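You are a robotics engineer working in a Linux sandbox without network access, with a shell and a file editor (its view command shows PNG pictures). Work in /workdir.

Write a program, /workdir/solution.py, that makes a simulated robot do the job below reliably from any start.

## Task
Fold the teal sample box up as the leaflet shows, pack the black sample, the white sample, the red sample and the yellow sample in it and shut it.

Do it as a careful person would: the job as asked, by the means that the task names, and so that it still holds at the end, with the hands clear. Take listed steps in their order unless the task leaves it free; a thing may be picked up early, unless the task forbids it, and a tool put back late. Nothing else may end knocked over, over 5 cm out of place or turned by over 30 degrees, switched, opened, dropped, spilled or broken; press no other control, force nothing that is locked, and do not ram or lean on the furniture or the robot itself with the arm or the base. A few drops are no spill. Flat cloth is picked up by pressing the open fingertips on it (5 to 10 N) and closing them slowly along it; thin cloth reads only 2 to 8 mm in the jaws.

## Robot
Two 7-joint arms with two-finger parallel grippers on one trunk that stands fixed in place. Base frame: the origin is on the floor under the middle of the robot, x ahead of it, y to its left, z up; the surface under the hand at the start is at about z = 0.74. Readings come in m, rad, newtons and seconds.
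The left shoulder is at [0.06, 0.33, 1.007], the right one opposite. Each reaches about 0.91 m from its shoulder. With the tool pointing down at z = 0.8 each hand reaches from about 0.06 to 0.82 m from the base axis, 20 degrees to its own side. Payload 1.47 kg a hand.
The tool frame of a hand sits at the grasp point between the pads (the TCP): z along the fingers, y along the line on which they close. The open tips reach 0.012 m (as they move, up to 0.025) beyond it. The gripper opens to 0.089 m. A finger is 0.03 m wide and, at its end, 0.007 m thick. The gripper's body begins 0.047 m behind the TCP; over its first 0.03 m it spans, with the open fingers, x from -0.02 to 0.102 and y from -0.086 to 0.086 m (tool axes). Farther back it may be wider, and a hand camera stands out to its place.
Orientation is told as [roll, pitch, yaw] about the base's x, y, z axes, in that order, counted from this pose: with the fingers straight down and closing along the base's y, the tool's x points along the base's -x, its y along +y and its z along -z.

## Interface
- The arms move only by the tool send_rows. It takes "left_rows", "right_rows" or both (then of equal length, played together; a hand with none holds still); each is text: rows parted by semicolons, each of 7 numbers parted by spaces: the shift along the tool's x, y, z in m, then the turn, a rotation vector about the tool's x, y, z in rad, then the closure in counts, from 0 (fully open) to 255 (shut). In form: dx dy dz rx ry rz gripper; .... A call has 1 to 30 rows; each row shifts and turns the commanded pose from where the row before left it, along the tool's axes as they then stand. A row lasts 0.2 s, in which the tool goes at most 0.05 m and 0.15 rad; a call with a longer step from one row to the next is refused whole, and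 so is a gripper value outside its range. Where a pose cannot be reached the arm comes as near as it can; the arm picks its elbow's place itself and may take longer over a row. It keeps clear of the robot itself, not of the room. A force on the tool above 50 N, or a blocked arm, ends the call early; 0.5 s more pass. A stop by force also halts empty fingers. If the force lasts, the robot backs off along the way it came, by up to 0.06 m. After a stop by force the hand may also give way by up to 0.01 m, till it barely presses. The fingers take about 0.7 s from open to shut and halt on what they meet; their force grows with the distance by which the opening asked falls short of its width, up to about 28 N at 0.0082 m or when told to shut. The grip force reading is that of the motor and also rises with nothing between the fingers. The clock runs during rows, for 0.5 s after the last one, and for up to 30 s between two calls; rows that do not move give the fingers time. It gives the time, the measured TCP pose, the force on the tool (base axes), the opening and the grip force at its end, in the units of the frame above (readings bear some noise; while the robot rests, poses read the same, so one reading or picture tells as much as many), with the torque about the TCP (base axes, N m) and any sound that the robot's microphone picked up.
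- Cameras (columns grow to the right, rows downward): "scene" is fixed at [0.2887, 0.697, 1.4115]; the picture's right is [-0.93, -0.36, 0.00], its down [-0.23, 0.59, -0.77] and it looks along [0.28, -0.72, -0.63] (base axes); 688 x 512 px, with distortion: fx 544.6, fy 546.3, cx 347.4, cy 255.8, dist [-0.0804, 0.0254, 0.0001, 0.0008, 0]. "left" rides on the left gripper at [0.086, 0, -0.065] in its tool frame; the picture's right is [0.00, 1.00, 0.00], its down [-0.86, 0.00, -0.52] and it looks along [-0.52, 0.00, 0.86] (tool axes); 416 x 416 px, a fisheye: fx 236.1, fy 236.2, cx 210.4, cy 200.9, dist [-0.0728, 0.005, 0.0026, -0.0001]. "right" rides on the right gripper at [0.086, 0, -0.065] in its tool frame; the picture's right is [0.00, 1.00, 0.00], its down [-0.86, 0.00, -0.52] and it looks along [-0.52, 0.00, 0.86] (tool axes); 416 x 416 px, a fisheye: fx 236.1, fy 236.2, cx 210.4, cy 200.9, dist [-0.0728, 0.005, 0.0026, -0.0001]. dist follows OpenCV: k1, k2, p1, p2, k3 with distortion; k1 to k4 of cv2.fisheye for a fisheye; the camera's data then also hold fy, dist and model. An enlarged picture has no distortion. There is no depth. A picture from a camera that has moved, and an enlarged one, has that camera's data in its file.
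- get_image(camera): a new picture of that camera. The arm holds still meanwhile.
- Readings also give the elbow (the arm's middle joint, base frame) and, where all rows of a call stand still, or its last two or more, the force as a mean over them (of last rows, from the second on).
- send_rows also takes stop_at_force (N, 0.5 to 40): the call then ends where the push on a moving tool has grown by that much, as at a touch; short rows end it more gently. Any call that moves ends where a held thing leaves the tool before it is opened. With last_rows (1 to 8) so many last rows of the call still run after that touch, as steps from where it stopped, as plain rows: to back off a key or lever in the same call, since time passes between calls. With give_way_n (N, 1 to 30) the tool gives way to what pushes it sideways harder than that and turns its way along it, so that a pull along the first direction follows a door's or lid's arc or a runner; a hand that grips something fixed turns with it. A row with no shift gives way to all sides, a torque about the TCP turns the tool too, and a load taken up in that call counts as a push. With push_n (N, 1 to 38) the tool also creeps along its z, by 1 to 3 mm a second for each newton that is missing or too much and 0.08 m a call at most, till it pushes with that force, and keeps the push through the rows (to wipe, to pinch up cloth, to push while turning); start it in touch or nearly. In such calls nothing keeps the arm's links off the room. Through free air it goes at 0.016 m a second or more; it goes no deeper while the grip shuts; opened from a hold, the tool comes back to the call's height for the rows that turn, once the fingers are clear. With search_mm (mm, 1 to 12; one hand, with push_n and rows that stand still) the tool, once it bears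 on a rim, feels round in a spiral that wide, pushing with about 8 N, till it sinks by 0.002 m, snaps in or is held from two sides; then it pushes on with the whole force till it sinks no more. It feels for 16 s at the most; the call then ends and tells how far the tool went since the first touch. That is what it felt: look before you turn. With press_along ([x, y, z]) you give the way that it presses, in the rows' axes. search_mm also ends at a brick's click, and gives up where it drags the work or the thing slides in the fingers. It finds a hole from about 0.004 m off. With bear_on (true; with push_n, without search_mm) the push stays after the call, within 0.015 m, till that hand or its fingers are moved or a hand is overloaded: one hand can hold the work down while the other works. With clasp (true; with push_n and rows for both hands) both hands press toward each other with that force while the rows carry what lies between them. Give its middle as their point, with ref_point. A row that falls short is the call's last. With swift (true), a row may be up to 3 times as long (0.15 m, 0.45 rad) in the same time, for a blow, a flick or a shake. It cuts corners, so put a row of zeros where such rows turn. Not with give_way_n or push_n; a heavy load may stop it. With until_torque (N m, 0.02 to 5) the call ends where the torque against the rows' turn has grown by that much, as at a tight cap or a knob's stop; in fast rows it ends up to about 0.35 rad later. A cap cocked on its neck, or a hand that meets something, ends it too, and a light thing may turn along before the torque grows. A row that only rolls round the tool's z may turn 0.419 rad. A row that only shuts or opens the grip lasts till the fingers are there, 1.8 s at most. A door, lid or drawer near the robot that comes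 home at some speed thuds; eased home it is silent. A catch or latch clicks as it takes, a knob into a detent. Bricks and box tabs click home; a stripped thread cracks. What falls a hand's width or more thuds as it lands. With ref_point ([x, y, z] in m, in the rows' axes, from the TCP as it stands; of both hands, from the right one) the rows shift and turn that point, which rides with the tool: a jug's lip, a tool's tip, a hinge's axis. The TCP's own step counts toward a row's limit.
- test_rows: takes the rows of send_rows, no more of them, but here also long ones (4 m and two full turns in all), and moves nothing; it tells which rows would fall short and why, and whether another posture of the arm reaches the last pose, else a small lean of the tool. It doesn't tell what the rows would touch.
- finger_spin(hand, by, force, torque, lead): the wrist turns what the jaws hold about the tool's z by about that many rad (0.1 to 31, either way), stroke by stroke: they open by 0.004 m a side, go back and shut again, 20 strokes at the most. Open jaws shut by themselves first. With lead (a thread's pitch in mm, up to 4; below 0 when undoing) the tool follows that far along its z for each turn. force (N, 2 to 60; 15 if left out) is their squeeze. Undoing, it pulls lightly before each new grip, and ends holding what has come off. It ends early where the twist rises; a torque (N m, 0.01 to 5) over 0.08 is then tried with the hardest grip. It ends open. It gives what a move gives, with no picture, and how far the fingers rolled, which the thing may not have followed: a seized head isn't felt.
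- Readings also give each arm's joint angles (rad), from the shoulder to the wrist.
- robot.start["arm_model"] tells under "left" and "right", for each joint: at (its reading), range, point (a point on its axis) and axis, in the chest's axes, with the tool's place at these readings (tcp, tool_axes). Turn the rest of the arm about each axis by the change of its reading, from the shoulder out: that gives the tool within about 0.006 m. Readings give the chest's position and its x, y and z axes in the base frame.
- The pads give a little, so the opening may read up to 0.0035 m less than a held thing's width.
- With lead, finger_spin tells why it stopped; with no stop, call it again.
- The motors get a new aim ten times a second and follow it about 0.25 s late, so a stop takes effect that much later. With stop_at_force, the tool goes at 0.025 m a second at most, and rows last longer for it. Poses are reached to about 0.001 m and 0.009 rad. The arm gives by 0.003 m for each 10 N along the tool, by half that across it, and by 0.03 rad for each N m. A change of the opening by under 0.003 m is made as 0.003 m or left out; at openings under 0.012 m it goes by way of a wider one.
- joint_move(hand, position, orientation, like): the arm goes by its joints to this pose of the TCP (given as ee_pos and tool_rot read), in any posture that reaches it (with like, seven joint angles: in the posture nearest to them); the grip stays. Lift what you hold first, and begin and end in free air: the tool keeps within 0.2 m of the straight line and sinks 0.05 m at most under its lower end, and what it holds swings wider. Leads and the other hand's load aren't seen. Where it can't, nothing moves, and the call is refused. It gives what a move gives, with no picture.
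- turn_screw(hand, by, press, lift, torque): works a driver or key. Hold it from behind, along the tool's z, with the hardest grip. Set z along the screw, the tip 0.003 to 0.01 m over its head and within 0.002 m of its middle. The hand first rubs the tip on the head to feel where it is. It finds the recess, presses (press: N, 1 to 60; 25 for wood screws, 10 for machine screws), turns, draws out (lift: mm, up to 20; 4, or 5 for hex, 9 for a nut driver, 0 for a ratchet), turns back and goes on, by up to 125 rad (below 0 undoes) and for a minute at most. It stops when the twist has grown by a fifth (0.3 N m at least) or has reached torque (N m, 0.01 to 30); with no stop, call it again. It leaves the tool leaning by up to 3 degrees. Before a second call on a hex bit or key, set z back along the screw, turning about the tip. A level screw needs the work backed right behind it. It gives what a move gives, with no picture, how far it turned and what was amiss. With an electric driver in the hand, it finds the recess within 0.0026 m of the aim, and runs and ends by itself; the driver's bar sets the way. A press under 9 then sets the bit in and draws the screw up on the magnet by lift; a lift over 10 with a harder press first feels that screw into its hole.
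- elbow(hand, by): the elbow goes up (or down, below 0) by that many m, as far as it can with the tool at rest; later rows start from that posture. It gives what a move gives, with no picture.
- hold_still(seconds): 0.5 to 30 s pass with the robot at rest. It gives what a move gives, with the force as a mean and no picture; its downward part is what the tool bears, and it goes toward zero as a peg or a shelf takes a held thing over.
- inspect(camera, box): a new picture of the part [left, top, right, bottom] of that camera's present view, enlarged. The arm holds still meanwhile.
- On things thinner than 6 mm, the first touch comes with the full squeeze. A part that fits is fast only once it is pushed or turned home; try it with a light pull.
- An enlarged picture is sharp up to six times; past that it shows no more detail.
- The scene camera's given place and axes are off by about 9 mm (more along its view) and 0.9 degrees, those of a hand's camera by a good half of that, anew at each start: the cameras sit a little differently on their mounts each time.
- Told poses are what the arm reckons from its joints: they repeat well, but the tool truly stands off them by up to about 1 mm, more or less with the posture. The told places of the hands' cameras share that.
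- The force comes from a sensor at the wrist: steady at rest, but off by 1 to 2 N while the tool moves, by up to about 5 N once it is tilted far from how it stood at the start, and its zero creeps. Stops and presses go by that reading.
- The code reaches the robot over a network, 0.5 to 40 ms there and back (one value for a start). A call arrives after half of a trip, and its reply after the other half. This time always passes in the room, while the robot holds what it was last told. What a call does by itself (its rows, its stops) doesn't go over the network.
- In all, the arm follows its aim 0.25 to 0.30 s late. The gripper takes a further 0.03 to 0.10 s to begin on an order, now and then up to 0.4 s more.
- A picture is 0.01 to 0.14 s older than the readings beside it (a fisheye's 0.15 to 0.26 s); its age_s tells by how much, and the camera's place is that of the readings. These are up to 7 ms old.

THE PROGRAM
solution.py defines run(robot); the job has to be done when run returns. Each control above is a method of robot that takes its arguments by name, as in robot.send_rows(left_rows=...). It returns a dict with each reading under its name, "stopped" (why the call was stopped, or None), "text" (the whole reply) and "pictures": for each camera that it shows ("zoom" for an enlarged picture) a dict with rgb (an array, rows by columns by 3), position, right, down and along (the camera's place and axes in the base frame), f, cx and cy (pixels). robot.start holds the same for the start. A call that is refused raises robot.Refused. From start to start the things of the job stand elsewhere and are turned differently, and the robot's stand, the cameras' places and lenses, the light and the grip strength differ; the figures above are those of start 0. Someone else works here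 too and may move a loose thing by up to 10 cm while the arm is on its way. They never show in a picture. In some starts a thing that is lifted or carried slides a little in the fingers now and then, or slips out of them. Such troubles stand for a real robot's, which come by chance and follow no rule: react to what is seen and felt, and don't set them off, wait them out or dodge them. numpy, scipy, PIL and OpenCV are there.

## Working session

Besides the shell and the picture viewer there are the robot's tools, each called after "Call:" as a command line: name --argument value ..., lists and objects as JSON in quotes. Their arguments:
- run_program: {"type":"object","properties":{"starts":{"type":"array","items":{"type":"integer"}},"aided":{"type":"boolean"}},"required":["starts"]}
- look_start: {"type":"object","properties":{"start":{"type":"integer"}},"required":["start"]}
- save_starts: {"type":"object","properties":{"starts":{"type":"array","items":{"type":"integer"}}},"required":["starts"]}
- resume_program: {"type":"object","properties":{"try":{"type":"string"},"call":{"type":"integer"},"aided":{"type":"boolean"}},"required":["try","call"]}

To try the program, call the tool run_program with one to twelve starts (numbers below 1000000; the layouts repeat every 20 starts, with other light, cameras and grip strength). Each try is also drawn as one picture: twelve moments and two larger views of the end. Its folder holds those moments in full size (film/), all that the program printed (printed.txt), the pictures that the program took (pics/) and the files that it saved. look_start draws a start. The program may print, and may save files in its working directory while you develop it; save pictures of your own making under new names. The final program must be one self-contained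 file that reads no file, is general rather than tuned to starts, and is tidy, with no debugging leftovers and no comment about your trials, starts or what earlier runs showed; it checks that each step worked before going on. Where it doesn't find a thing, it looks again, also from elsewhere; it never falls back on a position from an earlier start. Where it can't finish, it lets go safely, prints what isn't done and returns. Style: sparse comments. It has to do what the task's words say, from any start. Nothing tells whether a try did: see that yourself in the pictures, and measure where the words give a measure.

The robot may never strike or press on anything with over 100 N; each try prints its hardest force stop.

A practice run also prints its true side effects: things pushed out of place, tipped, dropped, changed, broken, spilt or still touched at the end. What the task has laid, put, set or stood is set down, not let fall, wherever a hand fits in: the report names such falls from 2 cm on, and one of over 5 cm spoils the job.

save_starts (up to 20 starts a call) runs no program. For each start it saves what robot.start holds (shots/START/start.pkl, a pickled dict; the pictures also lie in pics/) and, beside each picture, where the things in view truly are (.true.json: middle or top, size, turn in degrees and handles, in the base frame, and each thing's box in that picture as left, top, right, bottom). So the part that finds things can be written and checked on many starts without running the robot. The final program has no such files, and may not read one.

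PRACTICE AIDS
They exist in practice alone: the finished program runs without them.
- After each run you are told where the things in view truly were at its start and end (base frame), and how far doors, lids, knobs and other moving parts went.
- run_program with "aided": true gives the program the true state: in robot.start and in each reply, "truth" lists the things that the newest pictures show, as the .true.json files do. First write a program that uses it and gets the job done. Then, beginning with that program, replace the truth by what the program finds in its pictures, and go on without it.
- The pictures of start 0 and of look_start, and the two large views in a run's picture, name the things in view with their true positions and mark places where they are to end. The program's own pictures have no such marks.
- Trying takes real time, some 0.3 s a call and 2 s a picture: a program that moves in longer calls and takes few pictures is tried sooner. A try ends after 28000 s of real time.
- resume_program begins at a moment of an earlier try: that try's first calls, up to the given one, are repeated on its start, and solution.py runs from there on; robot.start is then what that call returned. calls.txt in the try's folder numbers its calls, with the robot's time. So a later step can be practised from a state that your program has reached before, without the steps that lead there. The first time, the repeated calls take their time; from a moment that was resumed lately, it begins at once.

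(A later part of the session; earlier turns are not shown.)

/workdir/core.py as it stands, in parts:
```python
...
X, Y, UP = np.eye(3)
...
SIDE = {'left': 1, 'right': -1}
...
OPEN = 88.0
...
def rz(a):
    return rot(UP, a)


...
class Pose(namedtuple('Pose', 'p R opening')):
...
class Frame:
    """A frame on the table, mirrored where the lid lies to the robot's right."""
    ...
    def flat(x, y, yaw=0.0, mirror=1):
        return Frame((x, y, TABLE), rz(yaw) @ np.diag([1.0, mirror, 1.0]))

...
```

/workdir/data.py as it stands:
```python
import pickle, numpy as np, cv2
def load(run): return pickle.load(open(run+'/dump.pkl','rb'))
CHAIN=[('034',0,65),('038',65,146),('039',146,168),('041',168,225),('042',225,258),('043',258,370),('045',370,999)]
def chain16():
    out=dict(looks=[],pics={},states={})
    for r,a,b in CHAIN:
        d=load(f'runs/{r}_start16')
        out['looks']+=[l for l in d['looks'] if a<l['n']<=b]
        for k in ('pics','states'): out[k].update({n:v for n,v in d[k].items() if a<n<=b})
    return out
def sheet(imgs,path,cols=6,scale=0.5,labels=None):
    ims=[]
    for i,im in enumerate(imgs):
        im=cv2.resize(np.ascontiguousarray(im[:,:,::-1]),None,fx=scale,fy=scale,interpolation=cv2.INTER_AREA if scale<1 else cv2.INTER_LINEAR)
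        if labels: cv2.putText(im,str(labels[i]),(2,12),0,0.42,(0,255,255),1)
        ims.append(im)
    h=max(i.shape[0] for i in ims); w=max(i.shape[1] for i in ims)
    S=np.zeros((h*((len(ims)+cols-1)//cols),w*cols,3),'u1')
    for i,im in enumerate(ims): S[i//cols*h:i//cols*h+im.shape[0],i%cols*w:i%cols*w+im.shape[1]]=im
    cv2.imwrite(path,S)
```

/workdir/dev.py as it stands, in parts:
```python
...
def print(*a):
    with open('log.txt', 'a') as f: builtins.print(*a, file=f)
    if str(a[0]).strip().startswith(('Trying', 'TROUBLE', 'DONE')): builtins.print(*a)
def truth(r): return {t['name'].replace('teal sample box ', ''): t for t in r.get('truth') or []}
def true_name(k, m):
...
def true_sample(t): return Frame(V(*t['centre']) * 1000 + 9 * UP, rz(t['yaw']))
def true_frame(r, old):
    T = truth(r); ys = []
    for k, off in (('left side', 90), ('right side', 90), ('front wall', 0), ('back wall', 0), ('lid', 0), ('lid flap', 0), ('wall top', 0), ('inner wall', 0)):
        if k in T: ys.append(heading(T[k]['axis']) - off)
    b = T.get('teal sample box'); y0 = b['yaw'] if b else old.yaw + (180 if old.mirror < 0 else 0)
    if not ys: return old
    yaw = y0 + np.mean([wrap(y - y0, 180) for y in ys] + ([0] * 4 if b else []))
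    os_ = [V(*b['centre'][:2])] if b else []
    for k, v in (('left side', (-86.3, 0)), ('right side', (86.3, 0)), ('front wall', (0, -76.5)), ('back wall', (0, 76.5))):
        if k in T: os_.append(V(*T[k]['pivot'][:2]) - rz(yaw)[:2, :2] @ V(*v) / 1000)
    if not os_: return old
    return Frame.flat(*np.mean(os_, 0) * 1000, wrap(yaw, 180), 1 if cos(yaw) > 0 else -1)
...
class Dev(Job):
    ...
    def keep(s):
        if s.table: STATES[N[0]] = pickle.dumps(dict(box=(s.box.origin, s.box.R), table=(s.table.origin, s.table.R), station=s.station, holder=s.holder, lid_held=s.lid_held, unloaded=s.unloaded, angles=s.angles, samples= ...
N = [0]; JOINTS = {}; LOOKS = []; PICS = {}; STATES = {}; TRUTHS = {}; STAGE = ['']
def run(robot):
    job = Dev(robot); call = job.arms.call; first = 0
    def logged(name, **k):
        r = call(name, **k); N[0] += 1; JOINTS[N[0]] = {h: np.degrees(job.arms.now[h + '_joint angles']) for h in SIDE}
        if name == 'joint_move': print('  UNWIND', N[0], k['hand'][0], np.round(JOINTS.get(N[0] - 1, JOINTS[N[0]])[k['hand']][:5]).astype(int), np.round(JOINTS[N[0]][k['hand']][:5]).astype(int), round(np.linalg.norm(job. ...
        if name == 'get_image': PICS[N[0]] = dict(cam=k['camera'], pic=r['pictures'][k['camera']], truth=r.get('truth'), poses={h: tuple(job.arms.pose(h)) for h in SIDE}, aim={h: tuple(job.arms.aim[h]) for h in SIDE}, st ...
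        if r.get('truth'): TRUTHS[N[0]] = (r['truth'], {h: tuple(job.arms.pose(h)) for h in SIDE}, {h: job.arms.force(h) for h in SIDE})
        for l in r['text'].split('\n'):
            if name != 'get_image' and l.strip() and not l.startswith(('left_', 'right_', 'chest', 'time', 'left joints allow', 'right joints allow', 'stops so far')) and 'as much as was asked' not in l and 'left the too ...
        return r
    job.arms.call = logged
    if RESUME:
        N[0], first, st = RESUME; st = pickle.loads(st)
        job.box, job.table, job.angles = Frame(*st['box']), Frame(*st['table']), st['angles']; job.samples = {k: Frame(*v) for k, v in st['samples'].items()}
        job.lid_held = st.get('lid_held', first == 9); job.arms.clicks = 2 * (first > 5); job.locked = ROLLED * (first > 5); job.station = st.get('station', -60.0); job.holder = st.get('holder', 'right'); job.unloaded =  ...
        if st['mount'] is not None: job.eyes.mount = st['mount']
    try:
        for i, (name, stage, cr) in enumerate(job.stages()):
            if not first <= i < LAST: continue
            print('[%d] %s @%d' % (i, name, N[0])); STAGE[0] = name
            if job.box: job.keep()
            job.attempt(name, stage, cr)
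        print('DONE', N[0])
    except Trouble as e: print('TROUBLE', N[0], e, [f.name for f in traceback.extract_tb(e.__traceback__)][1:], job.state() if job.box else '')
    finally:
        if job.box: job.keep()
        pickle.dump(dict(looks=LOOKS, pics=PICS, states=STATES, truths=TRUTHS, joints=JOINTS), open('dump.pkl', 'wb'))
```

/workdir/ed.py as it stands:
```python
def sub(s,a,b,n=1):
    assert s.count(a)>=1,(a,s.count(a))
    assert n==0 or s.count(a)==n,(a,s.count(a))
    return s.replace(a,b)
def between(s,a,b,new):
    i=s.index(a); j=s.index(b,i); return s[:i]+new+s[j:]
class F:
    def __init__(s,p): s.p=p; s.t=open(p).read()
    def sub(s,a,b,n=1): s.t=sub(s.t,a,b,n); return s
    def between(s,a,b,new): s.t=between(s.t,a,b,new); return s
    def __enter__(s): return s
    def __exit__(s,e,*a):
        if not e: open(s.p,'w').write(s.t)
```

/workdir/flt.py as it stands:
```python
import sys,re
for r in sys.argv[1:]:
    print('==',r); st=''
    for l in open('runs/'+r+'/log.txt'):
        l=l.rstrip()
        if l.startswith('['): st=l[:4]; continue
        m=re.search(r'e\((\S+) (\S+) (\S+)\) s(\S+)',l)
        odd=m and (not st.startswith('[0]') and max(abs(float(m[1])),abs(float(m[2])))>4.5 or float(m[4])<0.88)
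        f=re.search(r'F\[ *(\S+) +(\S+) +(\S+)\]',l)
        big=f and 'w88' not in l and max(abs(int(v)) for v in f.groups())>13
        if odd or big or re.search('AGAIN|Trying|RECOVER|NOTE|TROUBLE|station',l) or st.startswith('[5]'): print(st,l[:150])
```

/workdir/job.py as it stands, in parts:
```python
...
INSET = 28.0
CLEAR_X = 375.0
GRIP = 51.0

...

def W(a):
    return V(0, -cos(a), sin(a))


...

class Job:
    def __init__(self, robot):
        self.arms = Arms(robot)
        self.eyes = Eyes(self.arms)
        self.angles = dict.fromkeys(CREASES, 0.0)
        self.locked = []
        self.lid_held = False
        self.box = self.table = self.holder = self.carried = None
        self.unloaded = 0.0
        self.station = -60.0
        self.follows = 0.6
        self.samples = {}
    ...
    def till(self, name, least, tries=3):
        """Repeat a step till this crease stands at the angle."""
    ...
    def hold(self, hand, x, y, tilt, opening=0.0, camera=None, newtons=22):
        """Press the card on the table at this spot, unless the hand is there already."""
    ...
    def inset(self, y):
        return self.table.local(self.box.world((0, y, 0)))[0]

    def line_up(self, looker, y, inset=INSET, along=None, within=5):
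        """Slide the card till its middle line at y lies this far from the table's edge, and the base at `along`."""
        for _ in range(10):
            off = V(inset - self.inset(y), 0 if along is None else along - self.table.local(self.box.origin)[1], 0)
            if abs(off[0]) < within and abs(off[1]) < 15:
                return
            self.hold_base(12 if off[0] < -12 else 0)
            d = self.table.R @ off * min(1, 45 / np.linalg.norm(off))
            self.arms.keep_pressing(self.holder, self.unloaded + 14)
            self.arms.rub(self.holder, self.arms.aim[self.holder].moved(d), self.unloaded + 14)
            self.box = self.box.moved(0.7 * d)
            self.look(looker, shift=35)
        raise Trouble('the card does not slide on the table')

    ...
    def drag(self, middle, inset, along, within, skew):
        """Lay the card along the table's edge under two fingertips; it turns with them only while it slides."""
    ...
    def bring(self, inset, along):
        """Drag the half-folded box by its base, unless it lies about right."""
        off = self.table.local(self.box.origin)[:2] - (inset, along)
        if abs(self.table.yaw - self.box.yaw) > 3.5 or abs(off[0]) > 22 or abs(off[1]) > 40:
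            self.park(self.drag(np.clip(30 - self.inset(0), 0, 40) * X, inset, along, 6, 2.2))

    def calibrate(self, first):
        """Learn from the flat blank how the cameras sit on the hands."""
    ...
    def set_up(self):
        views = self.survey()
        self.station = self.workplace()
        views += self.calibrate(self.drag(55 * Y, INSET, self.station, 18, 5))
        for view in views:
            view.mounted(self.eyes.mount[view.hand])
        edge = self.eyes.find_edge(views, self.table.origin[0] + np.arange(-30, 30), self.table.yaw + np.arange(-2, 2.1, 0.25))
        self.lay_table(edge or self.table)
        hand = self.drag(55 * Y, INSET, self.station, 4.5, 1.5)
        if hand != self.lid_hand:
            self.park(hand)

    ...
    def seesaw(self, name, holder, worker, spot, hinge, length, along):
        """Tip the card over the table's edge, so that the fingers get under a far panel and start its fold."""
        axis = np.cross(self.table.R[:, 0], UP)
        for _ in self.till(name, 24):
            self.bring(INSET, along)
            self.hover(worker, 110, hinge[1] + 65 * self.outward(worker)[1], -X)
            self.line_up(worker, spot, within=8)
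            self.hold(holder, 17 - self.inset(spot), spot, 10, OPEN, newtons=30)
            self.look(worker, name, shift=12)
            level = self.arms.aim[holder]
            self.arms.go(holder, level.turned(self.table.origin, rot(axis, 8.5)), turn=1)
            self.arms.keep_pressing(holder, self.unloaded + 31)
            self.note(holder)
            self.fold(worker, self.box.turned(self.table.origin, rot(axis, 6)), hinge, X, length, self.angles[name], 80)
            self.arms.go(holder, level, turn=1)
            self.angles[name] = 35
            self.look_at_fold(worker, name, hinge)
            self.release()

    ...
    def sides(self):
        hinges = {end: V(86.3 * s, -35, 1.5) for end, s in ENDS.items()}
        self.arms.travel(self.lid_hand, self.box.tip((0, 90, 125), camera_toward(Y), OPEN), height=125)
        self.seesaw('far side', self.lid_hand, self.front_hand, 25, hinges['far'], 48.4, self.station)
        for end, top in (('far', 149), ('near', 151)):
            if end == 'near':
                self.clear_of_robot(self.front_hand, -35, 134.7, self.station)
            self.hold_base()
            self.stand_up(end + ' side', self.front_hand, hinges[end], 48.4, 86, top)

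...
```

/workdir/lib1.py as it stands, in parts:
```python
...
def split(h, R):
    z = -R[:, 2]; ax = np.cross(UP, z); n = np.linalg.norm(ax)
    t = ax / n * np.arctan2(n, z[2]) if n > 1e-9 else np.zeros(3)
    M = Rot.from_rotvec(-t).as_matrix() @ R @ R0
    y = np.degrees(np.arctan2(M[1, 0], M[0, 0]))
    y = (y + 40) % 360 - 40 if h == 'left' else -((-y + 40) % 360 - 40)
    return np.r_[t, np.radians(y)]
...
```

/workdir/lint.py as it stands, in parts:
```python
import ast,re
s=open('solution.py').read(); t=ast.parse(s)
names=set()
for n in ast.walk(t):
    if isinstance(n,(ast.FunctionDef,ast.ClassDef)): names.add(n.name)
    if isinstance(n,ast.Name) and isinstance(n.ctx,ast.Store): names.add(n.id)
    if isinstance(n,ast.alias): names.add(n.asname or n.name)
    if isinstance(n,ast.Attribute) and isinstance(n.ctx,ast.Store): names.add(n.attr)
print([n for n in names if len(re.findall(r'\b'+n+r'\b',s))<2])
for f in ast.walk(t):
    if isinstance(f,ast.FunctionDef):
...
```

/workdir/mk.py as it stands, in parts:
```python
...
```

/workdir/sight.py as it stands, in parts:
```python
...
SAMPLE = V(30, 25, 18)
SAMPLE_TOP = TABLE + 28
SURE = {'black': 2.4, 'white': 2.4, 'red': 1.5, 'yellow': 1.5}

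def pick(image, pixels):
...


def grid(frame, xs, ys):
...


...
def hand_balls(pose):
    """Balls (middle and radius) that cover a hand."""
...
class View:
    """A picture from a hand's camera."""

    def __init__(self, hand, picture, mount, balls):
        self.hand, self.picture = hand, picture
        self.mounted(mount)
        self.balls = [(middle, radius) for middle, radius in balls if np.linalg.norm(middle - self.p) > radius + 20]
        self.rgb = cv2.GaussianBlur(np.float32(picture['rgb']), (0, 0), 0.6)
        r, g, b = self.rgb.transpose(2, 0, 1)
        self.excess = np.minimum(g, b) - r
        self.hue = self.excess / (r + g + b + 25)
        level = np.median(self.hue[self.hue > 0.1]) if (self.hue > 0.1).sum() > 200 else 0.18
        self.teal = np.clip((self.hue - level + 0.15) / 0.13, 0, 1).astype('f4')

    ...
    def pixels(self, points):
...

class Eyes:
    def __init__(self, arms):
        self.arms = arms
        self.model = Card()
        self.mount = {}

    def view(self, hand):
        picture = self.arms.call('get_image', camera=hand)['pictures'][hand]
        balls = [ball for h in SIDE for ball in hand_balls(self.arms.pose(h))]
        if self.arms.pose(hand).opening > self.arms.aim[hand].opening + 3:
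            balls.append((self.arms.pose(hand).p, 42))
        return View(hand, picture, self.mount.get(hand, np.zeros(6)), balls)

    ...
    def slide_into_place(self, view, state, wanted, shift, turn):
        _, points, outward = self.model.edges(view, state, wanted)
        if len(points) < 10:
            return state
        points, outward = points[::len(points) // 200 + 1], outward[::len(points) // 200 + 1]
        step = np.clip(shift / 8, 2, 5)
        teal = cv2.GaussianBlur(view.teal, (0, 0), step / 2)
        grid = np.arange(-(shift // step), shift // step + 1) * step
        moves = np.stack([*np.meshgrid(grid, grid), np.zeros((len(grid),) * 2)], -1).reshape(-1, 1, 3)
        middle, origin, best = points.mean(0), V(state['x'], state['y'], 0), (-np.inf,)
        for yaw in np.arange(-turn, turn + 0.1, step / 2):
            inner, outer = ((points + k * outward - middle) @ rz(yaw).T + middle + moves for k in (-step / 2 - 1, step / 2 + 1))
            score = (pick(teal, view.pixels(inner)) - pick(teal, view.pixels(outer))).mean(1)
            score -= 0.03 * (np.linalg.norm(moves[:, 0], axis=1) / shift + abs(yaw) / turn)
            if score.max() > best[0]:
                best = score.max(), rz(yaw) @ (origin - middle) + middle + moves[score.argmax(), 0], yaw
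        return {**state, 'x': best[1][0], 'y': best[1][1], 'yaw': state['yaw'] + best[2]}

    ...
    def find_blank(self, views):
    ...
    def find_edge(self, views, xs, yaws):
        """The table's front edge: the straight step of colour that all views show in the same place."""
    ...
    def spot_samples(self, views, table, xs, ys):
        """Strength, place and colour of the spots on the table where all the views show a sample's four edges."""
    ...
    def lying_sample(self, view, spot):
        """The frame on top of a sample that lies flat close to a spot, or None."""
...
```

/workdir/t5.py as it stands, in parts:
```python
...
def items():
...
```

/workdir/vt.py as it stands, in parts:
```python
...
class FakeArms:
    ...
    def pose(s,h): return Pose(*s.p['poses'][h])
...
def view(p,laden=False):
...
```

```bash
cd /workdir && python3 - <<'EOF'
from ed import *
with F('sight.py') as f:
    f.sub("SURE = {","GREY = np.float32([1.06, 1, 0.92])\nSURE = {")
    f.sub("    def __init__(self, hand, picture, mount, balls):","    def __init__(self, hand, picture, gains, mount, balls):")
    f.sub("        self.rgb = cv2.GaussianBlur(np.float32(picture['rgb']), (0, 0), 0.6)\n","""        rgb = np.float32(picture['rgb'] * gains)
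        self.rgb = cv2.GaussianBlur(GREY * np.where(picture['rgb'] > 250, rgb.max(2, keepdims=True), rgb), (0, 0), 0.6)
""")
    f.sub("        self.mount = {}\n","        self.mount, self.gains = {}, {}\n")
    f.sub("""        balls = [ball for h in SIDE for ball in hand_balls(self.arms.pose(h))]
""","""        if hand not in self.gains:
            # The gripper's grey body, along the picture's lower border, shows the camera's colour cast.
            body = np.median(picture['rgb'][-4:, 90:-90], (0, 1)) + 1
            self.gains[hand] = body[1] / body
        balls = [ball for h in SIDE for ball in hand_balls(self.arms.pose(h))]
""")
    f.sub("View(hand, picture, self.mount.get","View(hand, picture, self.gains[hand], self.mount.get")
with F('dev.py') as f:
    f.sub("mount=getattr(s.eyes, 'mount', None),","mount=getattr(s.eyes, 'mount', None), gains=s.eyes.gains,")
    f.sub("        if st['mount'] is not None:","        job.eyes.gains = st.get('gains', {})\n        if st['mount'] is not None:")
EOF
cat > t18.py <<'EOF'
from vt import *
import glob
from multiprocessing import Pool
def one(r):
    try: P=load(r)['pics']
    except Exception: return
    ns=sorted(P)[:4]
    if not ns or ns[0]>12 or len(ns)<4: return
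    T={}
    for p in P.values():
        for k,t in truth(p).items(): T.setdefault(k,t)
    o=r[5:]
    for wb in (0,1):
        E.gains={} if wb else {h:1/GREY for h in SIDE}
        vs=[view(P[n]) for n in ns]; B=E.find_blank(vs); Tb=B and E.find_edge(vs,np.arange(200,B.origin[0],2.5),np.arange(-10,10.1,1))
        o+=' | %s'%(Tb and '%d %d'%(Tb.origin[0],Tb.yaw))
        if not Tb: continue
        spots=[s for h,sd in SIDE.items() for s in E.spot_samples([v for v in vs if v.hand==h],Tb,np.arange(220,980,3.0),np.arange(-450,450,3.0)+320*sd)]
        for k in ('black','white','red','yellow'):
            t=true_sample(T[k+' sample']).origin; good=[s[0] for s in spots if s[2]==k and np.linalg.norm(s[1]-t)<25]; bad=[s[0] for s in spots if s[2]==k and np.linalg.norm(s[1]-t)>=25]
            o+=' %s%.1f/%.1f'%(k[0],max(good+[0]),max(bad+[0]))
    return o
with Pool(2) as Q:
    for o in Q.map(one,sorted(glob.glob('runs/04[6-9]*')+glob.glob('runs/050*')+glob.glob('runs/05[89]*')+glob.glob('runs/060*')),1):
        if o: print(o)
EOF
OMP_NUM_THREADS=1 python3 t18.py
cat > t19.py <<'EOF'
from vt import *
d=load('runs/060_start72'); P=d['pics']; E.mount=pickle.loads(d['states'][max(d['states'])])['mount']
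ims=[];lab=[]
for n in (176,244,83):
    v=view(P[n]); pts=grid(Frame.flat(0,0),np.arange(340,60,-1.),np.arange(150,-270,-1.)); im=np.uint8(np.clip(pick(v.rgb,v.pixels(pts))*1.5,0,255)).copy()
    for x in (150,200,250): im[340-x,::6]=(255,255,0)
    ims.append(im); lab.append('%d cam %s'%(n,v.p.round()))
sheet(ims,'v/a.png',3,1,lab)
for n in (84,85,86,87,88,89,125,126,127,128,129,130,206,207,208,209,210):
    t,p,f=d['truths'][n]; q=Pose(*p['left']); T={x['name'].replace('teal sample box ',''):x for x in t}
    print(n,(q.p+q.R[:,2]*12).round(1),np.degrees(np.arcsin(q.R[:2,2])).round(1),round(q.opening,1),f['left'].round(),T.get('teal sample box',{}).get('centre'),T.get('left side',{}).get('now'))
EOF
python3 t19.py
```

```text
046_start26 | 346 0 b3.8/1.4 w4.6/1.7 r2.4/0.0 y3.5/1.3 | 346 0 b3.7/1.5 w4.5/1.7 r2.5/0.0 y3.5/0.0
046_start32 | 252 0 b4.6/1.5 w4.4/1.6 r2.3/0.0 y3.3/0.0 | 252 0 b4.6/1.5 w4.5/1.6 r2.3/0.0 y3.4/0.0
046_start38 | 404 0 b3.0/1.6 w4.3/2.2 r2.8/0.0 y3.0/0.0 | 404 0 b3.0/1.6 w4.3/2.2 r2.8/0.0 y3.0/0.0
047_start21 | 399 0 b4.1/1.7 w4.5/1.6 r2.9/0.0 y3.2/0.0 | 399 0 b4.1/1.7 w4.5/1.6 r3.0/0.0 y3.2/0.0
047_start23 | 398 1 b3.7/1.3 w4.6/2.3 r2.4/0.0 y3.3/0.0 | 398 1 b3.7/1.3 w4.5/2.3 r2.4/0.0 y3.2/0.0
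047_start28 | 394 0 b4.1/1.3 w3.6/1.5 r3.0/0.0 y3.5/0.0 | 394 0 b4.1/1.3 w3.6/1.5 r3.0/0.0 y3.5/0.0
047_start29 | 395 0 b3.1/1.4 w4.4/2.1 r2.4/0.0 y3.7/0.0 | 395 0 b3.1/1.4 w4.4/2.1 r2.4/0.0 y3.6/0.0
047_start30 | 349 0 b3.1/0.0 w3.9/1.7 r2.0/0.0 y3.1/0.0 | 349 0 b3.1/0.0 w3.9/1.7 r2.0/0.0 y3.1/0.0
047_start35 | 342 1 b3.7/1.5 w3.7/1.7 r2.6/0.0 y3.3/0.0 | 342 1 b3.7/1.5 w3.7/1.7 r2.5/0.0 y3.3/0.0
047_start46 | 354 1 b4.7/1.5 w4.1/1.8 r3.0/0.0 y3.7/0.0 | 354 1 b4.7/1.5 w4.1/1.8 r3.0/0.0 y3.6/0.0
047_start58 | 392 0 b2.8/1.9 w3.7/2.0 r2.8/0.0 y3.1/0.0 | 392 0 b2.8/1.9 w3.7/2.0 r2.7/0.0 y3.1/0.0
048_start30 | 349 0 b3.0/0.0 w3.8/1.7 r2.0/0.0 y3.1/0.0 | 349 0 b3.0/0.0 w3.8/1.7 r2.0/0.0 y3.1/0.0
049_start30 | 349 0 b3.0/0.0 w3.8/1.7 r2.0/0.0 y3.1/0.0 | 349 0 b3.0/0.0 w3.8/1.7 r2.0/0.0 y3.1/0.0
050_start29 | 395 0 b2.9/1.4 w4.5/2.1 r2.4/0.0 y3.6/0.0 | 395 0 b2.9/1.4 w4.5/2.1 r2.4/0.0 y3.6/0.0
050_start32 | 252 0 b4.6/1.6 w4.4/1.6 r2.3/0.0 y3.3/0.0 | 252 0 b4.6/1.6 w4.4/1.6 r2.3/0.0 y3.4/0.0
058_start57 | 287 0 b3.8/0.0 w4.1/1.7 r2.6/0.0 y3.5/0.0 | 287 0 b3.8/0.0 w4.1/1.7 r2.6/0.0 y3.5/0.0
059_start48 | 399 0 b4.0/1.8 w3.5/1.7 r3.1/0.0 y3.9/1.4 | 399 0 b4.1/1.8 w3.5/1.7 r3.1/0.0 y3.9/0.0
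059_start78 | 400 0 b3.6/1.8 w4.1/2.0 r2.5/0.0 y2.7/0.0 | 400 0 b3.6/1.8 w4.1/2.0 r2.5/0.0 y2.7/0.0
060_start63 | 398 0 b3.7/2.8 w4.3/2.1 r2.3/0.0 y3.5/0.0 | 398 0 b3.7/1.2 w4.3/2.1 r2.4/0.0 y3.5/0.0
060_start66 | 347 0 b3.8/1.4 w4.0/1.6 r2.5/0.0 y3.6/1.4 | 347 0 b3.8/1.4 w4.0/1.6 r2.5/0.0 y3.6/1.4
060_start71 | None | 297 0 b2.3/1.7 w4.4/1.8 r2.4/0.0 y3.7/0.0
060_start72 | 243 2 b3.7/1.6 w4.0/1.8 r2.2/0.0 y3.3/0.0 | 243 2 b3.7/1.6 w4.0/1.8 r2.2/0.0 y3.3/0.0
84 [271.1 -47.1 742.4] [  9.  -10.3] 87.1 [2. 2. 4.] [0.289, -0.072, 0.742] 0.9
85 [269.7 -47.6 740.9] [  9.1 -10.1] 87.1 [ 2.  2. 14.] [0.288, -0.072, 0.741] 1.0
86 [269.6 -47.7 740.6] [  9.3 -10.1] 87.1 [-0.  4. 22.] [0.288, -0.072, 0.741] 1.0
87 [269.6 -47.7 740.5] [  9.3 -10.1] 87.1 [-1.  6. 27.] [0.288, -0.072, 0.741] 1.0
88 [269.7 -47.8 740.4] [  9.4 -10. ] 87.1 [-2.  7. 30.] [0.288, -0.072, 0.741] 1.0
89 [269.7 -47.9 740.4] [  9.4 -10. ] 87.1 [-2.  7. 30.] [0.288, -0.072, 0.741] 1.0
125 [264.  -48.6 743.7] [  7.6 -10.4] 88.0 [-8.  1. 18.] [0.283, -0.072, 0.743] 6.8
126 [263.7 -48.7 743.4] [  7.9 -10.1] 88.0 [-10.   4.  25.] [0.283, -0.072, 0.743] 6.6
127 [263.5 -48.6 743. ] [  7.9 -10.1] 88.0 [-10.   4.  27.] [0.283, -0.072, 0.743] 6.4
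128 [263.2 -48.7 742.9] [  7.9 -10. ] 88.0 [-10.   5.  29.] [0.284, -0.072, 0.743] 6.0
129 [263.2 -48.7 742.8] [  7.9 -10.1] 88.0 [-11.   4.  31.] [0.284, -0.072, 0.743] 5.9
130 [263.1 -49.  742.5] [  7.9 -10.1] 88.0 [-12.   4.  30.] [0.284, -0.072, 0.743] 4.7
206 [260.5 -45.3 743.7] [ 7.6 -9.9] 88.0 [-11.   1.  21.] [0.282, -0.069, 0.743] 9.2
207 [260.8 -45.4 743.5] [ 7.6 -9.8] 88.0 [-12.   4.  26.] [0.283, -0.069, 0.743] 9.2
208 [260.9 -45.4 743.5] [ 7.6 -9.8] 88.0 [-12.   5.  29.] [0.283, -0.069, 0.743] 9.2
209 [261.  -45.5 743.4] [ 7.6 -9.8] 88.0 [-13.   6.  32.] [0.283, -0.069, 0.743] 9.2
210 [261.4 -45.7 743.5] [ 7.6 -9.8] 88.0 [-12.   5.  31.] [0.283, -0.069, 0.743] 9.0
```

View /workdir/v/a.png

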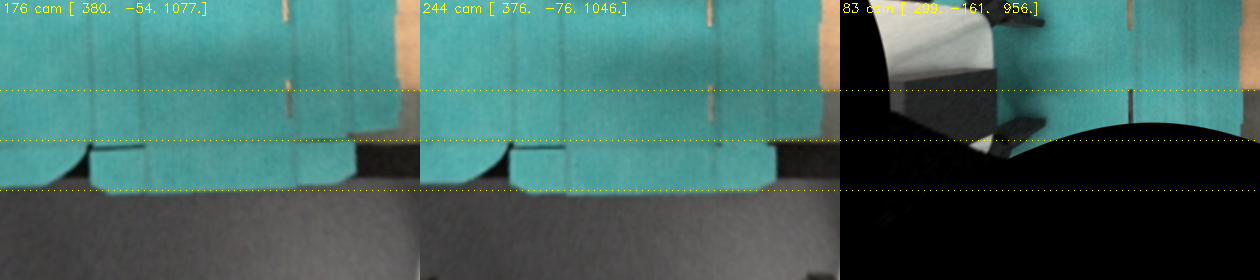

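```bash
cd /workdir && python3 - <<'EOF'
from ed import *
with F('job.py') as f:
    f.sub("CLEAR_X = 375.0\n","STAND_X = 168.0\nCLEAR_X = 375.0\n")
    f.sub("    def line_up(self, looker",'''    def tipping_inset(self, width):
        """How far from the table's edge the middle line lies when a near panel this wide is to dip past the robot's stand."""
        return max(INSET, STAND_X + width - self.table.origin[0])

    def line_up(self, looker''')
    f.sub("self.calibrate(self.drag(55 * Y, INSET, self.station, 18, 5))","self.calibrate(self.drag(55 * Y, self.tipping_inset(134.7), self.station, 18, 5))")
    f.sub("hand = self.drag(55 * Y, INSET, self.station, 4.5, 1.5)","hand = self.drag(55 * Y, self.tipping_inset(134.7), self.station, 4.5, 1.5)")
    f.sub("""        axis = np.cross(self.table.R[:, 0], UP)
        for _ in self.till(name, 24):
            self.bring(INSET, along)
""","""        axis, inset = np.cross(self.table.R[:, 0], UP), self.tipping_inset(hinge[0] + length)
        for _ in self.till(name, 24):
            self.bring(inset, along)
""")
    f.sub("""            self.line_up(worker, spot, within=8)
            self.hold(holder, 17 - self.inset(spot), spot, 10, OPEN, newtons=30)""","""            self.line_up(worker, spot, inset, within=8 if inset == INSET else 5)
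            self.hold(holder, max(17 - self.inset(spot), -38), spot, 10, OPEN, newtons=30)""")
EOF
python3 mk.py dev
```

```text
(no output)
```

Call:
run_program --starts '[92,71]' --aided true

```text
start 92: the program ran to its end; ended at 1496 s after 774 calls; force stops 0; side effects: none; picture: runs/066_start92/film.png
truly, at the start (base frame, m): teal sample box middle [0.43, -0.089, 0.741], turned 3.0 degrees; black sample middle [0.583, 0.238, 0.761], turned -8.0 degrees; teal sample box inside top [0.43, -0.088, 0.743], turned 3.0 degrees; white sample middle [0.596, 0.333, 0.761], turned -8.0 degrees; red sample middle [0.492, -0.441, 0.761], turned 83.0 degrees; yellow sample middle [0.397, -0.429, 0.761], turned 83.0 degrees; teal sample box inner wall middle [0.44, -0.244, 0.741], turned to 0.0 degrees (shut 90.0, open 0.0); teal sample box wall top middle [0.438, -0.217, 0.741], turned to -0.0 degrees (shut 90.0, open 0.0); teal sample box front wall middle [0.436, -0.19, 0.741], turned to -0.0 degrees (shut 90.0, open 0.0); teal sample box lid middle [0.418, 0.107, 0.741], turned to 0.0 degrees (shut 90.0, open 0.0); teal sample box lid flap middle [0.413, 0.197, 0.741], turned to 0.0 degrees (shut 90.0, open 0.0); teal sample box right lid wing middle [0.518, 0.116, 0.741], turned to 0.0 degrees (shut 90.0, open 0.0); teal sample box right front ear middle [0.547, -0.185, 0.741], turned to -0.0 degrees (shut 90.0, open 0.0); teal sample box left front ear middle [0.326, -0.198, 0.741], turned to -0.0 degrees (shut 90.0, open 0.0); teal sample box back wall middle [0.424, 0.011, 0.741], turned to -0.0 degrees (shut 90.0, open 0.0); teal sample box left lid wing middle [0.318, 0.104, 0.741], turned to 0.0 degrees (shut 90.0, open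 0.0)
truly, at the end (base frame, m): teal sample box middle [0.366, -0.075, 0.741], turned 2.0 degrees; black sample middle [0.405, -0.04, 0.752], turned -178.0 degrees; teal sample box inside top [0.366, -0.074, 0.743], turned 2.0 degrees; white sample middle [0.325, -0.044, 0.752], turned -178.0 degrees; parts board middle [0.445, -0.436, 0.746], turned 83.0 degrees; teal sample box wall top middle [0.369, -0.149, 0.79], turned to 84.5 degrees (shut 90.0, open 0.0); teal sample box front wall middle [0.369, -0.152, 0.766], turned to 89.4 degrees (shut 90.0, open 0.0); teal sample box lid flap middle [0.369, -0.141, 0.771], turned to 88.2 degrees (shut 90.0, open 0.0); teal sample box inner wall middle [0.369, -0.145, 0.767], turned to 94.6 degrees (shut 90.0, open 0.0); teal sample box left lid wing middle [0.286, -0.075, 0.772], turned to 94.3 degrees (shut 90.0, open 0.0); teal sample box left side middle [0.279, -0.079, 0.766], turned to 89.1 degrees (shut 90.0, open 0.0); teal sample box lid middle [0.366, -0.069, 0.79], turned to 91.4 degrees (shut 90.0, open 0.0); parts board middle [0.59, 0.286, 0.746], turned -8.0 degrees; teal sample box right lid wing middle [0.446, -0.069, 0.772], turned to 96.6 degrees (shut 90.0, open 0.0); teal sample box right side middle [0.453, -0.072, 0.766], turned to 89.9 degrees (shut 90.0, open 0.0)
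truly, parts that move: teal sample box inner wall turns from 90 (shut) to 0 (open) degrees: 0 at the start, 0 to 104.8 on the way, 94.6 at the end; teal sample box wall top turns from 90 (shut) to 0 (open) degrees: -0 at the start, -0 to 98.1 on the way, 84.5 at the end; teal sample box front wall turns from 90 (shut) to 0 (open) degrees: -0 at the start, -0 to 90.7 on the way, 89.4 at the end; teal sample box lid turns from 90 (shut) to 0 (open) degrees: 0 at the start, 0 to 91.4 on the way, 91.4 at the end; teal sample box lid flap turns from 90 (shut) to 0 (open) degrees: 0 at the start, 0 to 104.9 on the way, 88.2 at the end; teal sample box right lid wing turns from 90 (shut) to 0 (open) degrees: 0 at the start, 0 to 161.5 on the way, 96.6 at the end; teal sample box right front ear turns from 90 (shut) to 0 (open) degrees: -0 at the start, -60.3 to 156.8 on the way, 89.6 at the end; teal sample box left front ear turns from 90 (shut) to 0 (open) degrees: -0 at the start, -27.9 to 156.3 on the way, 89.6 at the end
DONE 774

start 71: the program ran to its end; ended at 1353 s after 690 calls; force stops 0; side effects: none; picture: runs/066_start71/film.png
truly, at the start (base frame, m): teal sample box middle [0.444, 0.036, 0.741], turned 13.0 degrees; black sample middle [0.571, 0.505, 0.761], turned -112.0 degrees; teal sample box inside top [0.444, 0.037, 0.743], turned 13.0 degrees; white sample middle [0.66, 0.47, 0.761], turned -112.0 degrees; red sample middle [0.509, -0.337, 0.761], turned 119.0 degrees; yellow sample middle [0.425, -0.383, 0.761], turned 119.0 degrees; teal sample box inner wall middle [0.479, -0.116, 0.741], turned to 0.0 degrees (shut 90.0, open 0.0); teal sample box wall top middle [0.473, -0.089, 0.741], turned to -0.0 degrees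 (shut 90.0, open 0.0); teal sample box front wall middle [0.467, -0.063, 0.741], turned to -0.0 degrees (shut 90.0, open 0.0); teal sample box left front ear middle [0.36, -0.089, 0.741], turned to -0.0 degrees (shut 90.0, open 0.0); teal sample box right front ear middle [0.575, -0.039, 0.741], turned to -0.0 degrees (shut 90.0, open 0.0); teal sample box left side middle [0.336, 0.011, 0.741], turned to 0.0 degrees (shut 90.0, open 0.0); teal sample box right side middle [0.552, 0.06, 0.741], turned to 0.0 degrees (shut 90.0, open 0.0); parts board middle [0.467, -0.36, 0.746], turned 119.0 degrees; teal sample box back wall middle [0.422, 0.134, 0.741], turned to -0.0 degrees (shut 90.0, open 0.0); teal sample box left back ear middle [0.314, 0.108, 0.741], turned to 0.0 degrees (shut 90.0, open 0.0)
truly, at the end (base frame, m): teal sample box middle [0.417, -0.058, 0.741], turned -2.0 degrees; black sample middle [0.454, -0.027, 0.752], turned -2.0 degrees; teal sample box inside top [0.417, -0.057, 0.743], turned -2.0 degrees; white sample middle [0.381, -0.023, 0.752], turned 0.0 degrees; parts board middle [0.467, -0.36, 0.746], turned 119.0 degrees; teal sample box wall top middle [0.414, -0.132, 0.79], turned to 86.8 degrees (shut 90.0, open 0.0); teal sample box front wall middle [0.414, -0.135, 0.766], turned to 89.4 degrees (shut 90.0, open 0.0); teal sample box inner wall middle [0.414, -0.128, 0.766], turned to 92.3 degrees (shut 90.0, open 0.0); teal sample box lid flap middle [0.414, -0.124, 0.77], turned to 88.9 degrees (shut 90.0, open 0.0); parts board middle [0.616, 0.488, 0.746], turned -112.0 degrees; teal sample box lid middle [0.417, -0.052, 0.79], turned to 91.0 degrees (shut 90.0, open 0.0); teal sample box left lid wing middle [0.336, -0.052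, 0.771], turned to 93.0 degrees (shut 90.0, open 0.0); teal sample box left side middle [0.33, -0.055, 0.766], turned to 89.1 degrees (shut 90.0, open 0.0); teal sample box right lid wing middle [0.498, -0.059, 0.771], turned to 94.6 degrees (shut 90.0, open 0.0); teal sample box right side middle [0.503, -0.062, 0.766], turned to 90.0 degrees (shut 90.0, open 0.0)
truly, parts that move: teal sample box inner wall turns from 90 (shut) to 0 (open) degrees: 0 at the start, 0 to 109.3 on the way, 92.3 at the end; teal sample box wall top turns from 90 (shut) to 0 (open) degrees: -0 at the start, -0 to 97.8 on the way, 86.8 at the end; teal sample box front wall turns from 90 (shut) to 0 (open) degrees: -0 at the start, -0 to 90.6 on the way, 89.4 at the end; teal sample box left front ear turns from 90 (shut) to 0 (open) degrees: -0 at the start, -36.1 to 156 on the way, 89.6 at the end; teal sample box right front ear turns from 90 (shut) to 0 (open) degrees: -0 at the start, -57.2 to 157 on the way, 89.6 at the end; teal sample box left side turns from 90 (shut) to 0 (open) degrees: 0 at the start, 0 to 148.5 on the way, 89.1 at the end; teal sample box right side turns from 90 (shut) to 0 (open) degrees: 0 at the start, 0 to 154.2 on the way, 90 at the end; teal sample box back wall turns from 90 (shut) to 0 (open) degrees: -0 at the start, -0.1 to 90.5 on the way, 88.9 at the end
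DONE 690
```

```bash
cd /workdir && python3 flt.py 066_start92 066_start71; grep -A14 "^\[1\]" runs/066_start92/log.txt | cut -c1-130; grep -A12 "^\[9\]" runs/066_start92/log.txt | cut -c1-130; grep -A14 "^\[1\]" runs/066_start71/log.txt | cut -c1-130; grep -h "moved\|held" runs/06*/log.txt | cut -c1-100 | awk '/moved/{ if ($5>15) print } /held/{ if (NF>9) print }'
```

```text
== 066_start92
[0]    edge 248.8 -0.25 station -75 {'l': [0.1, 0.8, -7.4, 0.2, 0.2, -0.2], 'r': [-0.8, 1.1, 1.1, 0.1, -0.0, 0.4]}
[5]    *260 FW=90 WT=98 IW=16 NS=90 NFE=92 FFE=90 F[-1  1  5] w47.6
[5]    *261 IW=54 NFE=90 F[1 2 3] w32.0
[5]    *265 WT=76 IW=94 NS=89 FS=90 F[-3  7 10] w16.0
[5]    *266 WT=70 IW=104 F[-3  4 10] w12.9
[5]    271 in115 y-83 -0.3 e(0.1 -3.5 -0.6) s0.93 FW:92(+3) | WT=79 IW=100
[5]    NOTE[276] heard: click, click
[5]    283 in115 y-82 -0.4 e(-0.6 -2.0 -0.7) s0.96 FW:90(+1) | WT=81 IW=98
[9]    448 in40 y-143 1.4 e(-4.6 2.1 -0.7) s0.99  | BW=4
[9]    455 in44 y-143 1.5 e(-5.6 2.1 -0.6) s0.99  |
[10]   576 in92 y-146 -3.5 e(-0.3 -0.6 -0.5) s0.87  |
== 066_start71
[0]    edge 299.5 0.25 station -60 {'l': [-0.4, 5.2, 1.9, -0.1, 0.5, 0.1], 'r': [3.7, 0.8, 1.3, 0.2, -0.2, -0.4]}
[5]    *236 WT=98 IW=17 NFE=90 FFE=90 F[-1  1  5] w47.5
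[5]    *237 IW=54 F[0 2 3] w32.3
[5]    *243 WT=71 IW=103 F[-4 -2 12] w13.2
[5]    248 in31 y-70 -0.8 e(-1.2 -2.8 0.5) s0.97 FW:95(+5) | WT=79 IW=100
[5]    NOTE[253] heard: click, click
[5]    261 in32 y-69 -1.0 e(-1.2 -0.8 0.3) s0.99 FW:90(+0) | WT=86 IW=94
[10]   549 in24 y-128 -1.6 e(-0.4 -0.0 -0.3) s0.87 BW:44(+99) | FBE=87
[1] folding the sides @58
  UNWIND 61 l [-20 -34  62 129  31] [ 46 -14   6 130   2] 0.9
  75 in56 y-75 0.8 e(-0.2 2.1 -0.5) s0.99 FS:-1(-1) | 
  *79  tilt6 F[-9  6 30] w88.0
  *82 FS=73 tilt9 F[ 4 -1 -2] w0.0
  86 in56 y-78 -0.2 e(-0.8 2.2 -0.4) s1.00 FS:31(-4) | FS=34
  99 in57 y-74 0.3 e(-0.8 2.5 -0.3) s1.00 FS:30(-4) | 
  *105 FS=155 FFE=-60 FBE=-60 F[ 6 -1  4] w0.0
  108 in58 y-76 -0.6 e(0.1 2.2 -0.1) s0.96 FS:93(+0) FFE:-33(-0) FBE:-23(+10) | FS=92 FFE=-33 FBE=-33
  UNWIND 112 l [ 12 -53 -20 148 -16] [-18 -49   1 149   1] 0.9
  115 in56 y-79 -0.8 e(-1.5 -1.0 -0.3) s0.90  | 
  126 in110 y-75 1.5 e(-0.3 -1.0 -0.6) s0.90  | 
  137 in113 y-77 1.4 e(1.7 -2.0 -0.7) s0.99 NS:3(+3) | 
  *144 NS=146 NFE=-28 NBE=-28 F[-2  0 10] w0.0
  147 in120 y-77 3.7 e(1.2 -1.8 -0.5) s0.95 NS:87(+0) NFE:-14(-0) NBE:-13(+0) | NS=87 NFE=-13 NBE=-13
[9] folding the wings @422
  448 in40 y-143 1.4 e(-4.6 2.1 -0.7) s0.99  | BW=4
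  455 in44 y-143 1.5 e(-5.6 2.1 -0.6) s0.99  | 
  466 in46 y-143 1.8 e(-3.7 0.8 -0.6) s0.93 FW:-0(-0) |  tilt7
  *470  tilt9 F[-9 -5 31] w88.0
  *473 FW=67 tilt12 F[ 5  1 -2] w0.0
  UNWIND 478 l [ 150   29 -131  131   23] [ 28 -18   0 132   0] 1.2
  480 in50 y-143 2.6 e(-1.3 -0.4 -0.6) s0.99 FW:31(-2) | FW=33 tilt6
  492 in49 y-142 3.1 e(-3.7 1.2 -0.4) s1.00 FW:33(-0) |  tilt7
  *498 FW=162 tilt7 F[ 0 -1  2] w0.0
  501 in49 y-141 3.4 e(-4.1 1.6 -0.5) s0.99 FW:96(-1) | FW=97 tilt7
  UNWIND 506 l [-46 -53  20 148  16] [-18 -49   1 148   1] 1.6
  509 in52 y-144 3.4 e(-1.3 -1.0 -0.5) s0.92  | 
[1] folding the sides @64
  78 in29 y-60 0.3 e(0.2 -0.2 0.6) s0.92 FS:1(+1) | 
  *80  tilt6 F[-9  6 30] w88.0
  *83 FS=76 tilt8 F[ 4  0 -2] w0.0
  87 in31 y-61 -0.2 e(0.3 -0.0 0.4) s0.96 FS:35(-2) | FS=37
  99 in31 y-58 0.1 e(0.5 -0.2 0.3) s1.00 FS:35(-2) | 
  *105 FS=154 FFE=-57 FBE=-57 F[ 6 -2  4] w0.0
  108 in30 y-60 -1.6 e(0.6 -0.6 0.5) s0.97 FS:91(-0) FFE:-31(-0) FBE:-31(-1) | FS=92 FFE=-30 FBE=-30
  112 in28 y-58 -1.5 e(-1.3 0.8 0.5) s0.97  | 
  123 in77 y-62 2.3 e(-1.0 1.0 0.3) s0.91  | 
  134 in76 y-64 0.5 e(-1.0 0.1 0.4) s0.96  | 
  147 in77 y-65 0.3 e(-0.7 -0.0 0.2) s0.99 NS:2(+2) | 
  *154 NS=148 NFE=-36 NBE=-36 F[-5 -2  9] w0.0
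  157 in82 y-66 1.6 e(-1.0 -0.4 0.0) s1.00 NS:88(-0) NFE:-18(+0) NBE:-18(-0) | NS=88 NFE=-18 NBE=-18
[2] folding the front ears @157
  592 (4 calls) moved 36 e [ 0.2 -0.5 -1. ] 0 1.0
```

```bash
cd /workdir && grep "moved" runs/06*/log.txt | awk '{print $1,$2,$6,$NF}' | sed 's/runs\///; s/\/log.txt://' | tr '\n' ';'; cat > t20.py <<'EOF'
from vt import *
d=load('runs/066_start71'); P=d['pics']; s=pickle.loads(d['states'][max(d['states'])]); E.mount=s['mount']; E.gains=s['gains']
ns=[n for n in sorted(P) if P[n]['stage'].startswith(('packing the black','packing the white'))][:8]
sheet([np.uint8(np.clip(view(P[n]).rgb,0,255)) for n in ns],'v/a.png',4,0.7,ns)
EOF
python3 t20.py
```

```text
060_start63 442 5 1.6;060_start63 462 5 1.6;060_start63 485 7 1.3;060_start63 507 7 1.3;060_start66 445 1 1.4;060_start66 467 3 1.1;060_start66 486 14 1.5;060_start66 506 8 1.6;060_start72 736 12 1.6;060_start72 756 8 1.3;060_start72 779 11 1.3;060_start72 798 10 1.4;066_start71 592 36 1.0;066_start71 612 7 1.4;066_start71 632 2 1.3;066_start71 651 2 1.5;066_start92 670 4 2.0;066_start92 690 6 1.4;066_start92 710 2 1.2;066_start92 732 2 1.3;
```

View /workdir/v/a.png

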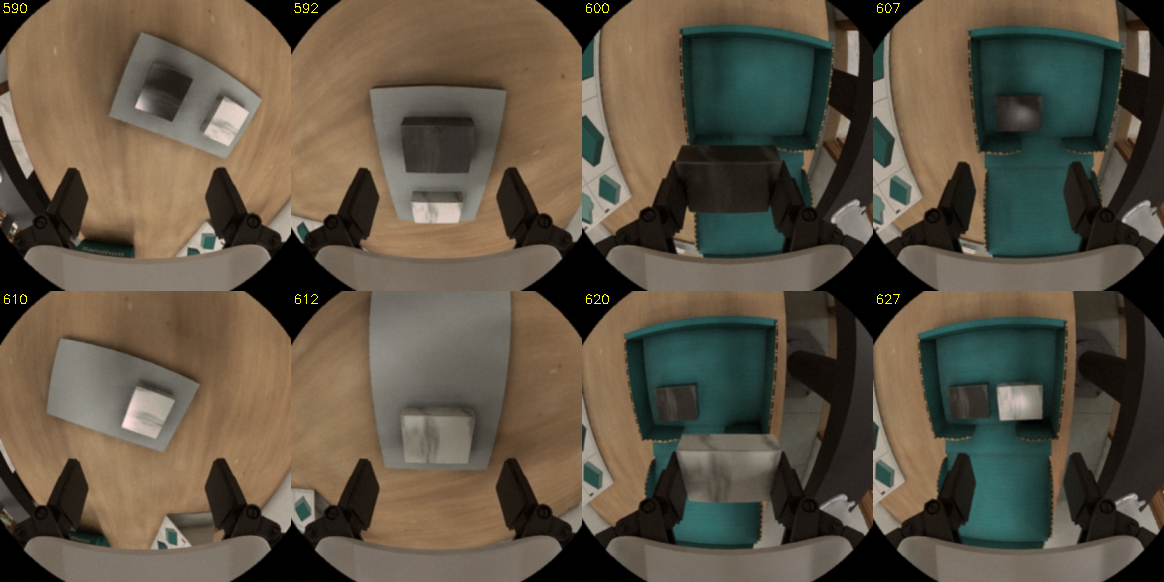

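```bash
cd /workdir && cat > t8.py <<'EOF'
from vt import *
import glob
from multiprocessing import Pool
def best2(self, view, tops, turns):
    image, sides, cl = np.sqrt(view.rgb), [], []
    for k in range(4):
        out, along, up = (turns @ (rz(90 * k) @ e) for e in np.eye(3))
        middle = tops + SAMPLE[k % 2] * out
        edge = middle + np.linspace(-0.8, 0.8, 7)[:, None, None] * SAMPLE[1 - k % 2] * along
        top, foot = (np.linalg.norm(np.median(pick(image, view.pixels(e - 1.2 * out)) - pick(image, view.pixels(e + 1.2 * out)), 0), axis=1) ** 0.5 for e in (edge, edge - SAMPLE[2] * up))
        f=((view.p - middle) * out).sum(1) > 0
        sides.append(np.where(f, (top + foot) / 2, top)); cl.append(np.where(f,np.maximum(top,foot),top))
    k = np.sum(sides, 0).argmax(); self.alt=np.min(cl,0)[k]
    return Frame(tops[k], turns[k]), np.min(sides, 0)[k]
Eyes.best_sample=best2
def one(r):
    rng=np.random.default_rng(0); d=load(r); P=d['pics']; st=d['states']; out=[]
    if not st: return out
    E.mount=pickle.loads(st[max(st)])['mount']; E.gains={}
    for n in sorted(P)[:4]: view(P[n])
    for n,p in P.items():
        if not p['stage'].startswith('packing'): continue
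        k=p['stage'].split()[2]; T=truth(p)
        if k+' sample' not in T: continue
        tr=true_sample(T[k+' sample']); v=view(p)
        if not 765<tr.origin[2]<775 or np.linalg.norm((tr.origin-v.p)[:2])>200: continue
        f=E.lying_sample(v,tr.origin+np.r_[rng.uniform(-8,8,2),0]); out.append((1,E.last[0],E.alt,np.linalg.norm(f.origin-tr.origin) if f else -1))
        for _ in range(3):
            q=tr.origin+rz(rng.uniform(0,360))@X*rng.uniform(30,100)
            if any(np.linalg.norm(true_sample(t).origin-q)<28 for kk,t in T.items() if kk.endswith(' sample')): continue
            E.lying_sample(v,q); out.append((0,E.last[0],E.alt,0))
    return out
with Pool(2) as Q: R=np.array(sum(Q.map(one,['runs/049_start30','runs/050_start29']+glob.glob('runs/059*')+glob.glob('runs/060*')+glob.glob('runs/066*'),1),[]))
for t in (1,0):
    a=R[R[:,0]==t]; print(t,len(a),[np.percentile(a[:,k],(0,3,10,50,90,97,100)).round(2) for k in (1,2,3)])
EOF
OMP_NUM_THREADS=1 python3 t8.py
```

```text
1 76 [array([0.78, 0.95, 1.1 , 1.39, 1.71, 1.84, 2.03]), array([0.8 , 0.96, 1.1 , 1.44, 1.82, 1.96, 2.08]), array([-1.  ,  0.32,  1.03,  2.5 ,  5.47,  7.76, 11.79])]
0 223 [array([0.14, 0.21, 0.24, 0.36, 0.67, 0.87, 1.2 ]), array([0.14, 0.21, 0.25, 0.36, 0.68, 0.95, 1.21]), array([0., 0., 0., 0., 0., 0., 0.])]
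```

```bash
cd /workdir && python3 - <<'EOF'
from ed import *
with F('sight.py') as f:
    f.sub("""        grid = np.arange(-(shift // step), shift // step + 1) * step
        moves = np.stack([*np.meshgrid(grid, grid), np.zeros((len(grid),) * 2)], -1).reshape(-1, 1, 3)
""","""        span = np.arange(-(shift // step), shift // step + 1) * step
        moves = np.stack([*np.meshgrid(span, span), np.zeros((len(span),) * 2)], -1).reshape(-1, 1, 3)
""")
    f.sub("class Eyes:\n",'class Eyes:\n    """Finds the card, the table\'s edge and the samples in the pictures of the hands\' cameras."""\n\n')
    f.t='\n\n'+f.t.lstrip('\n')
with F('card.py') as f: f.t='\n\n'+f.t.lstrip('\n')
with F('job.py') as f:
    f.sub("('far', 149)","('far', 148)")
    f.sub("class Job:\n",'class Job:\n    """One hand holds the card down at the table\'s edge while the other folds; near and far are as the robot sees them."""\n\n')
    f.sub("def W(a):\n",'def W(a):\n    """The same, counted from the box\'s -y."""\n')
EOF
python3 mk.py final && python3 lint.py && cp solution.py final_v2.py && grep -n "#" solution.py && grep -n -i "open(\|pickle\|truth\|debug" solution.py
```

```text
['run']
151
216:            # A stop sets both hands' aims to where they stand; a hand that held the card has to press again.
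519:            # The gripper's grey body, along the picture's lower border, shows the camera's colour cast.
740:    # Close to the robot the hand also leans away from it, as far as its knuckles clear the table.
```

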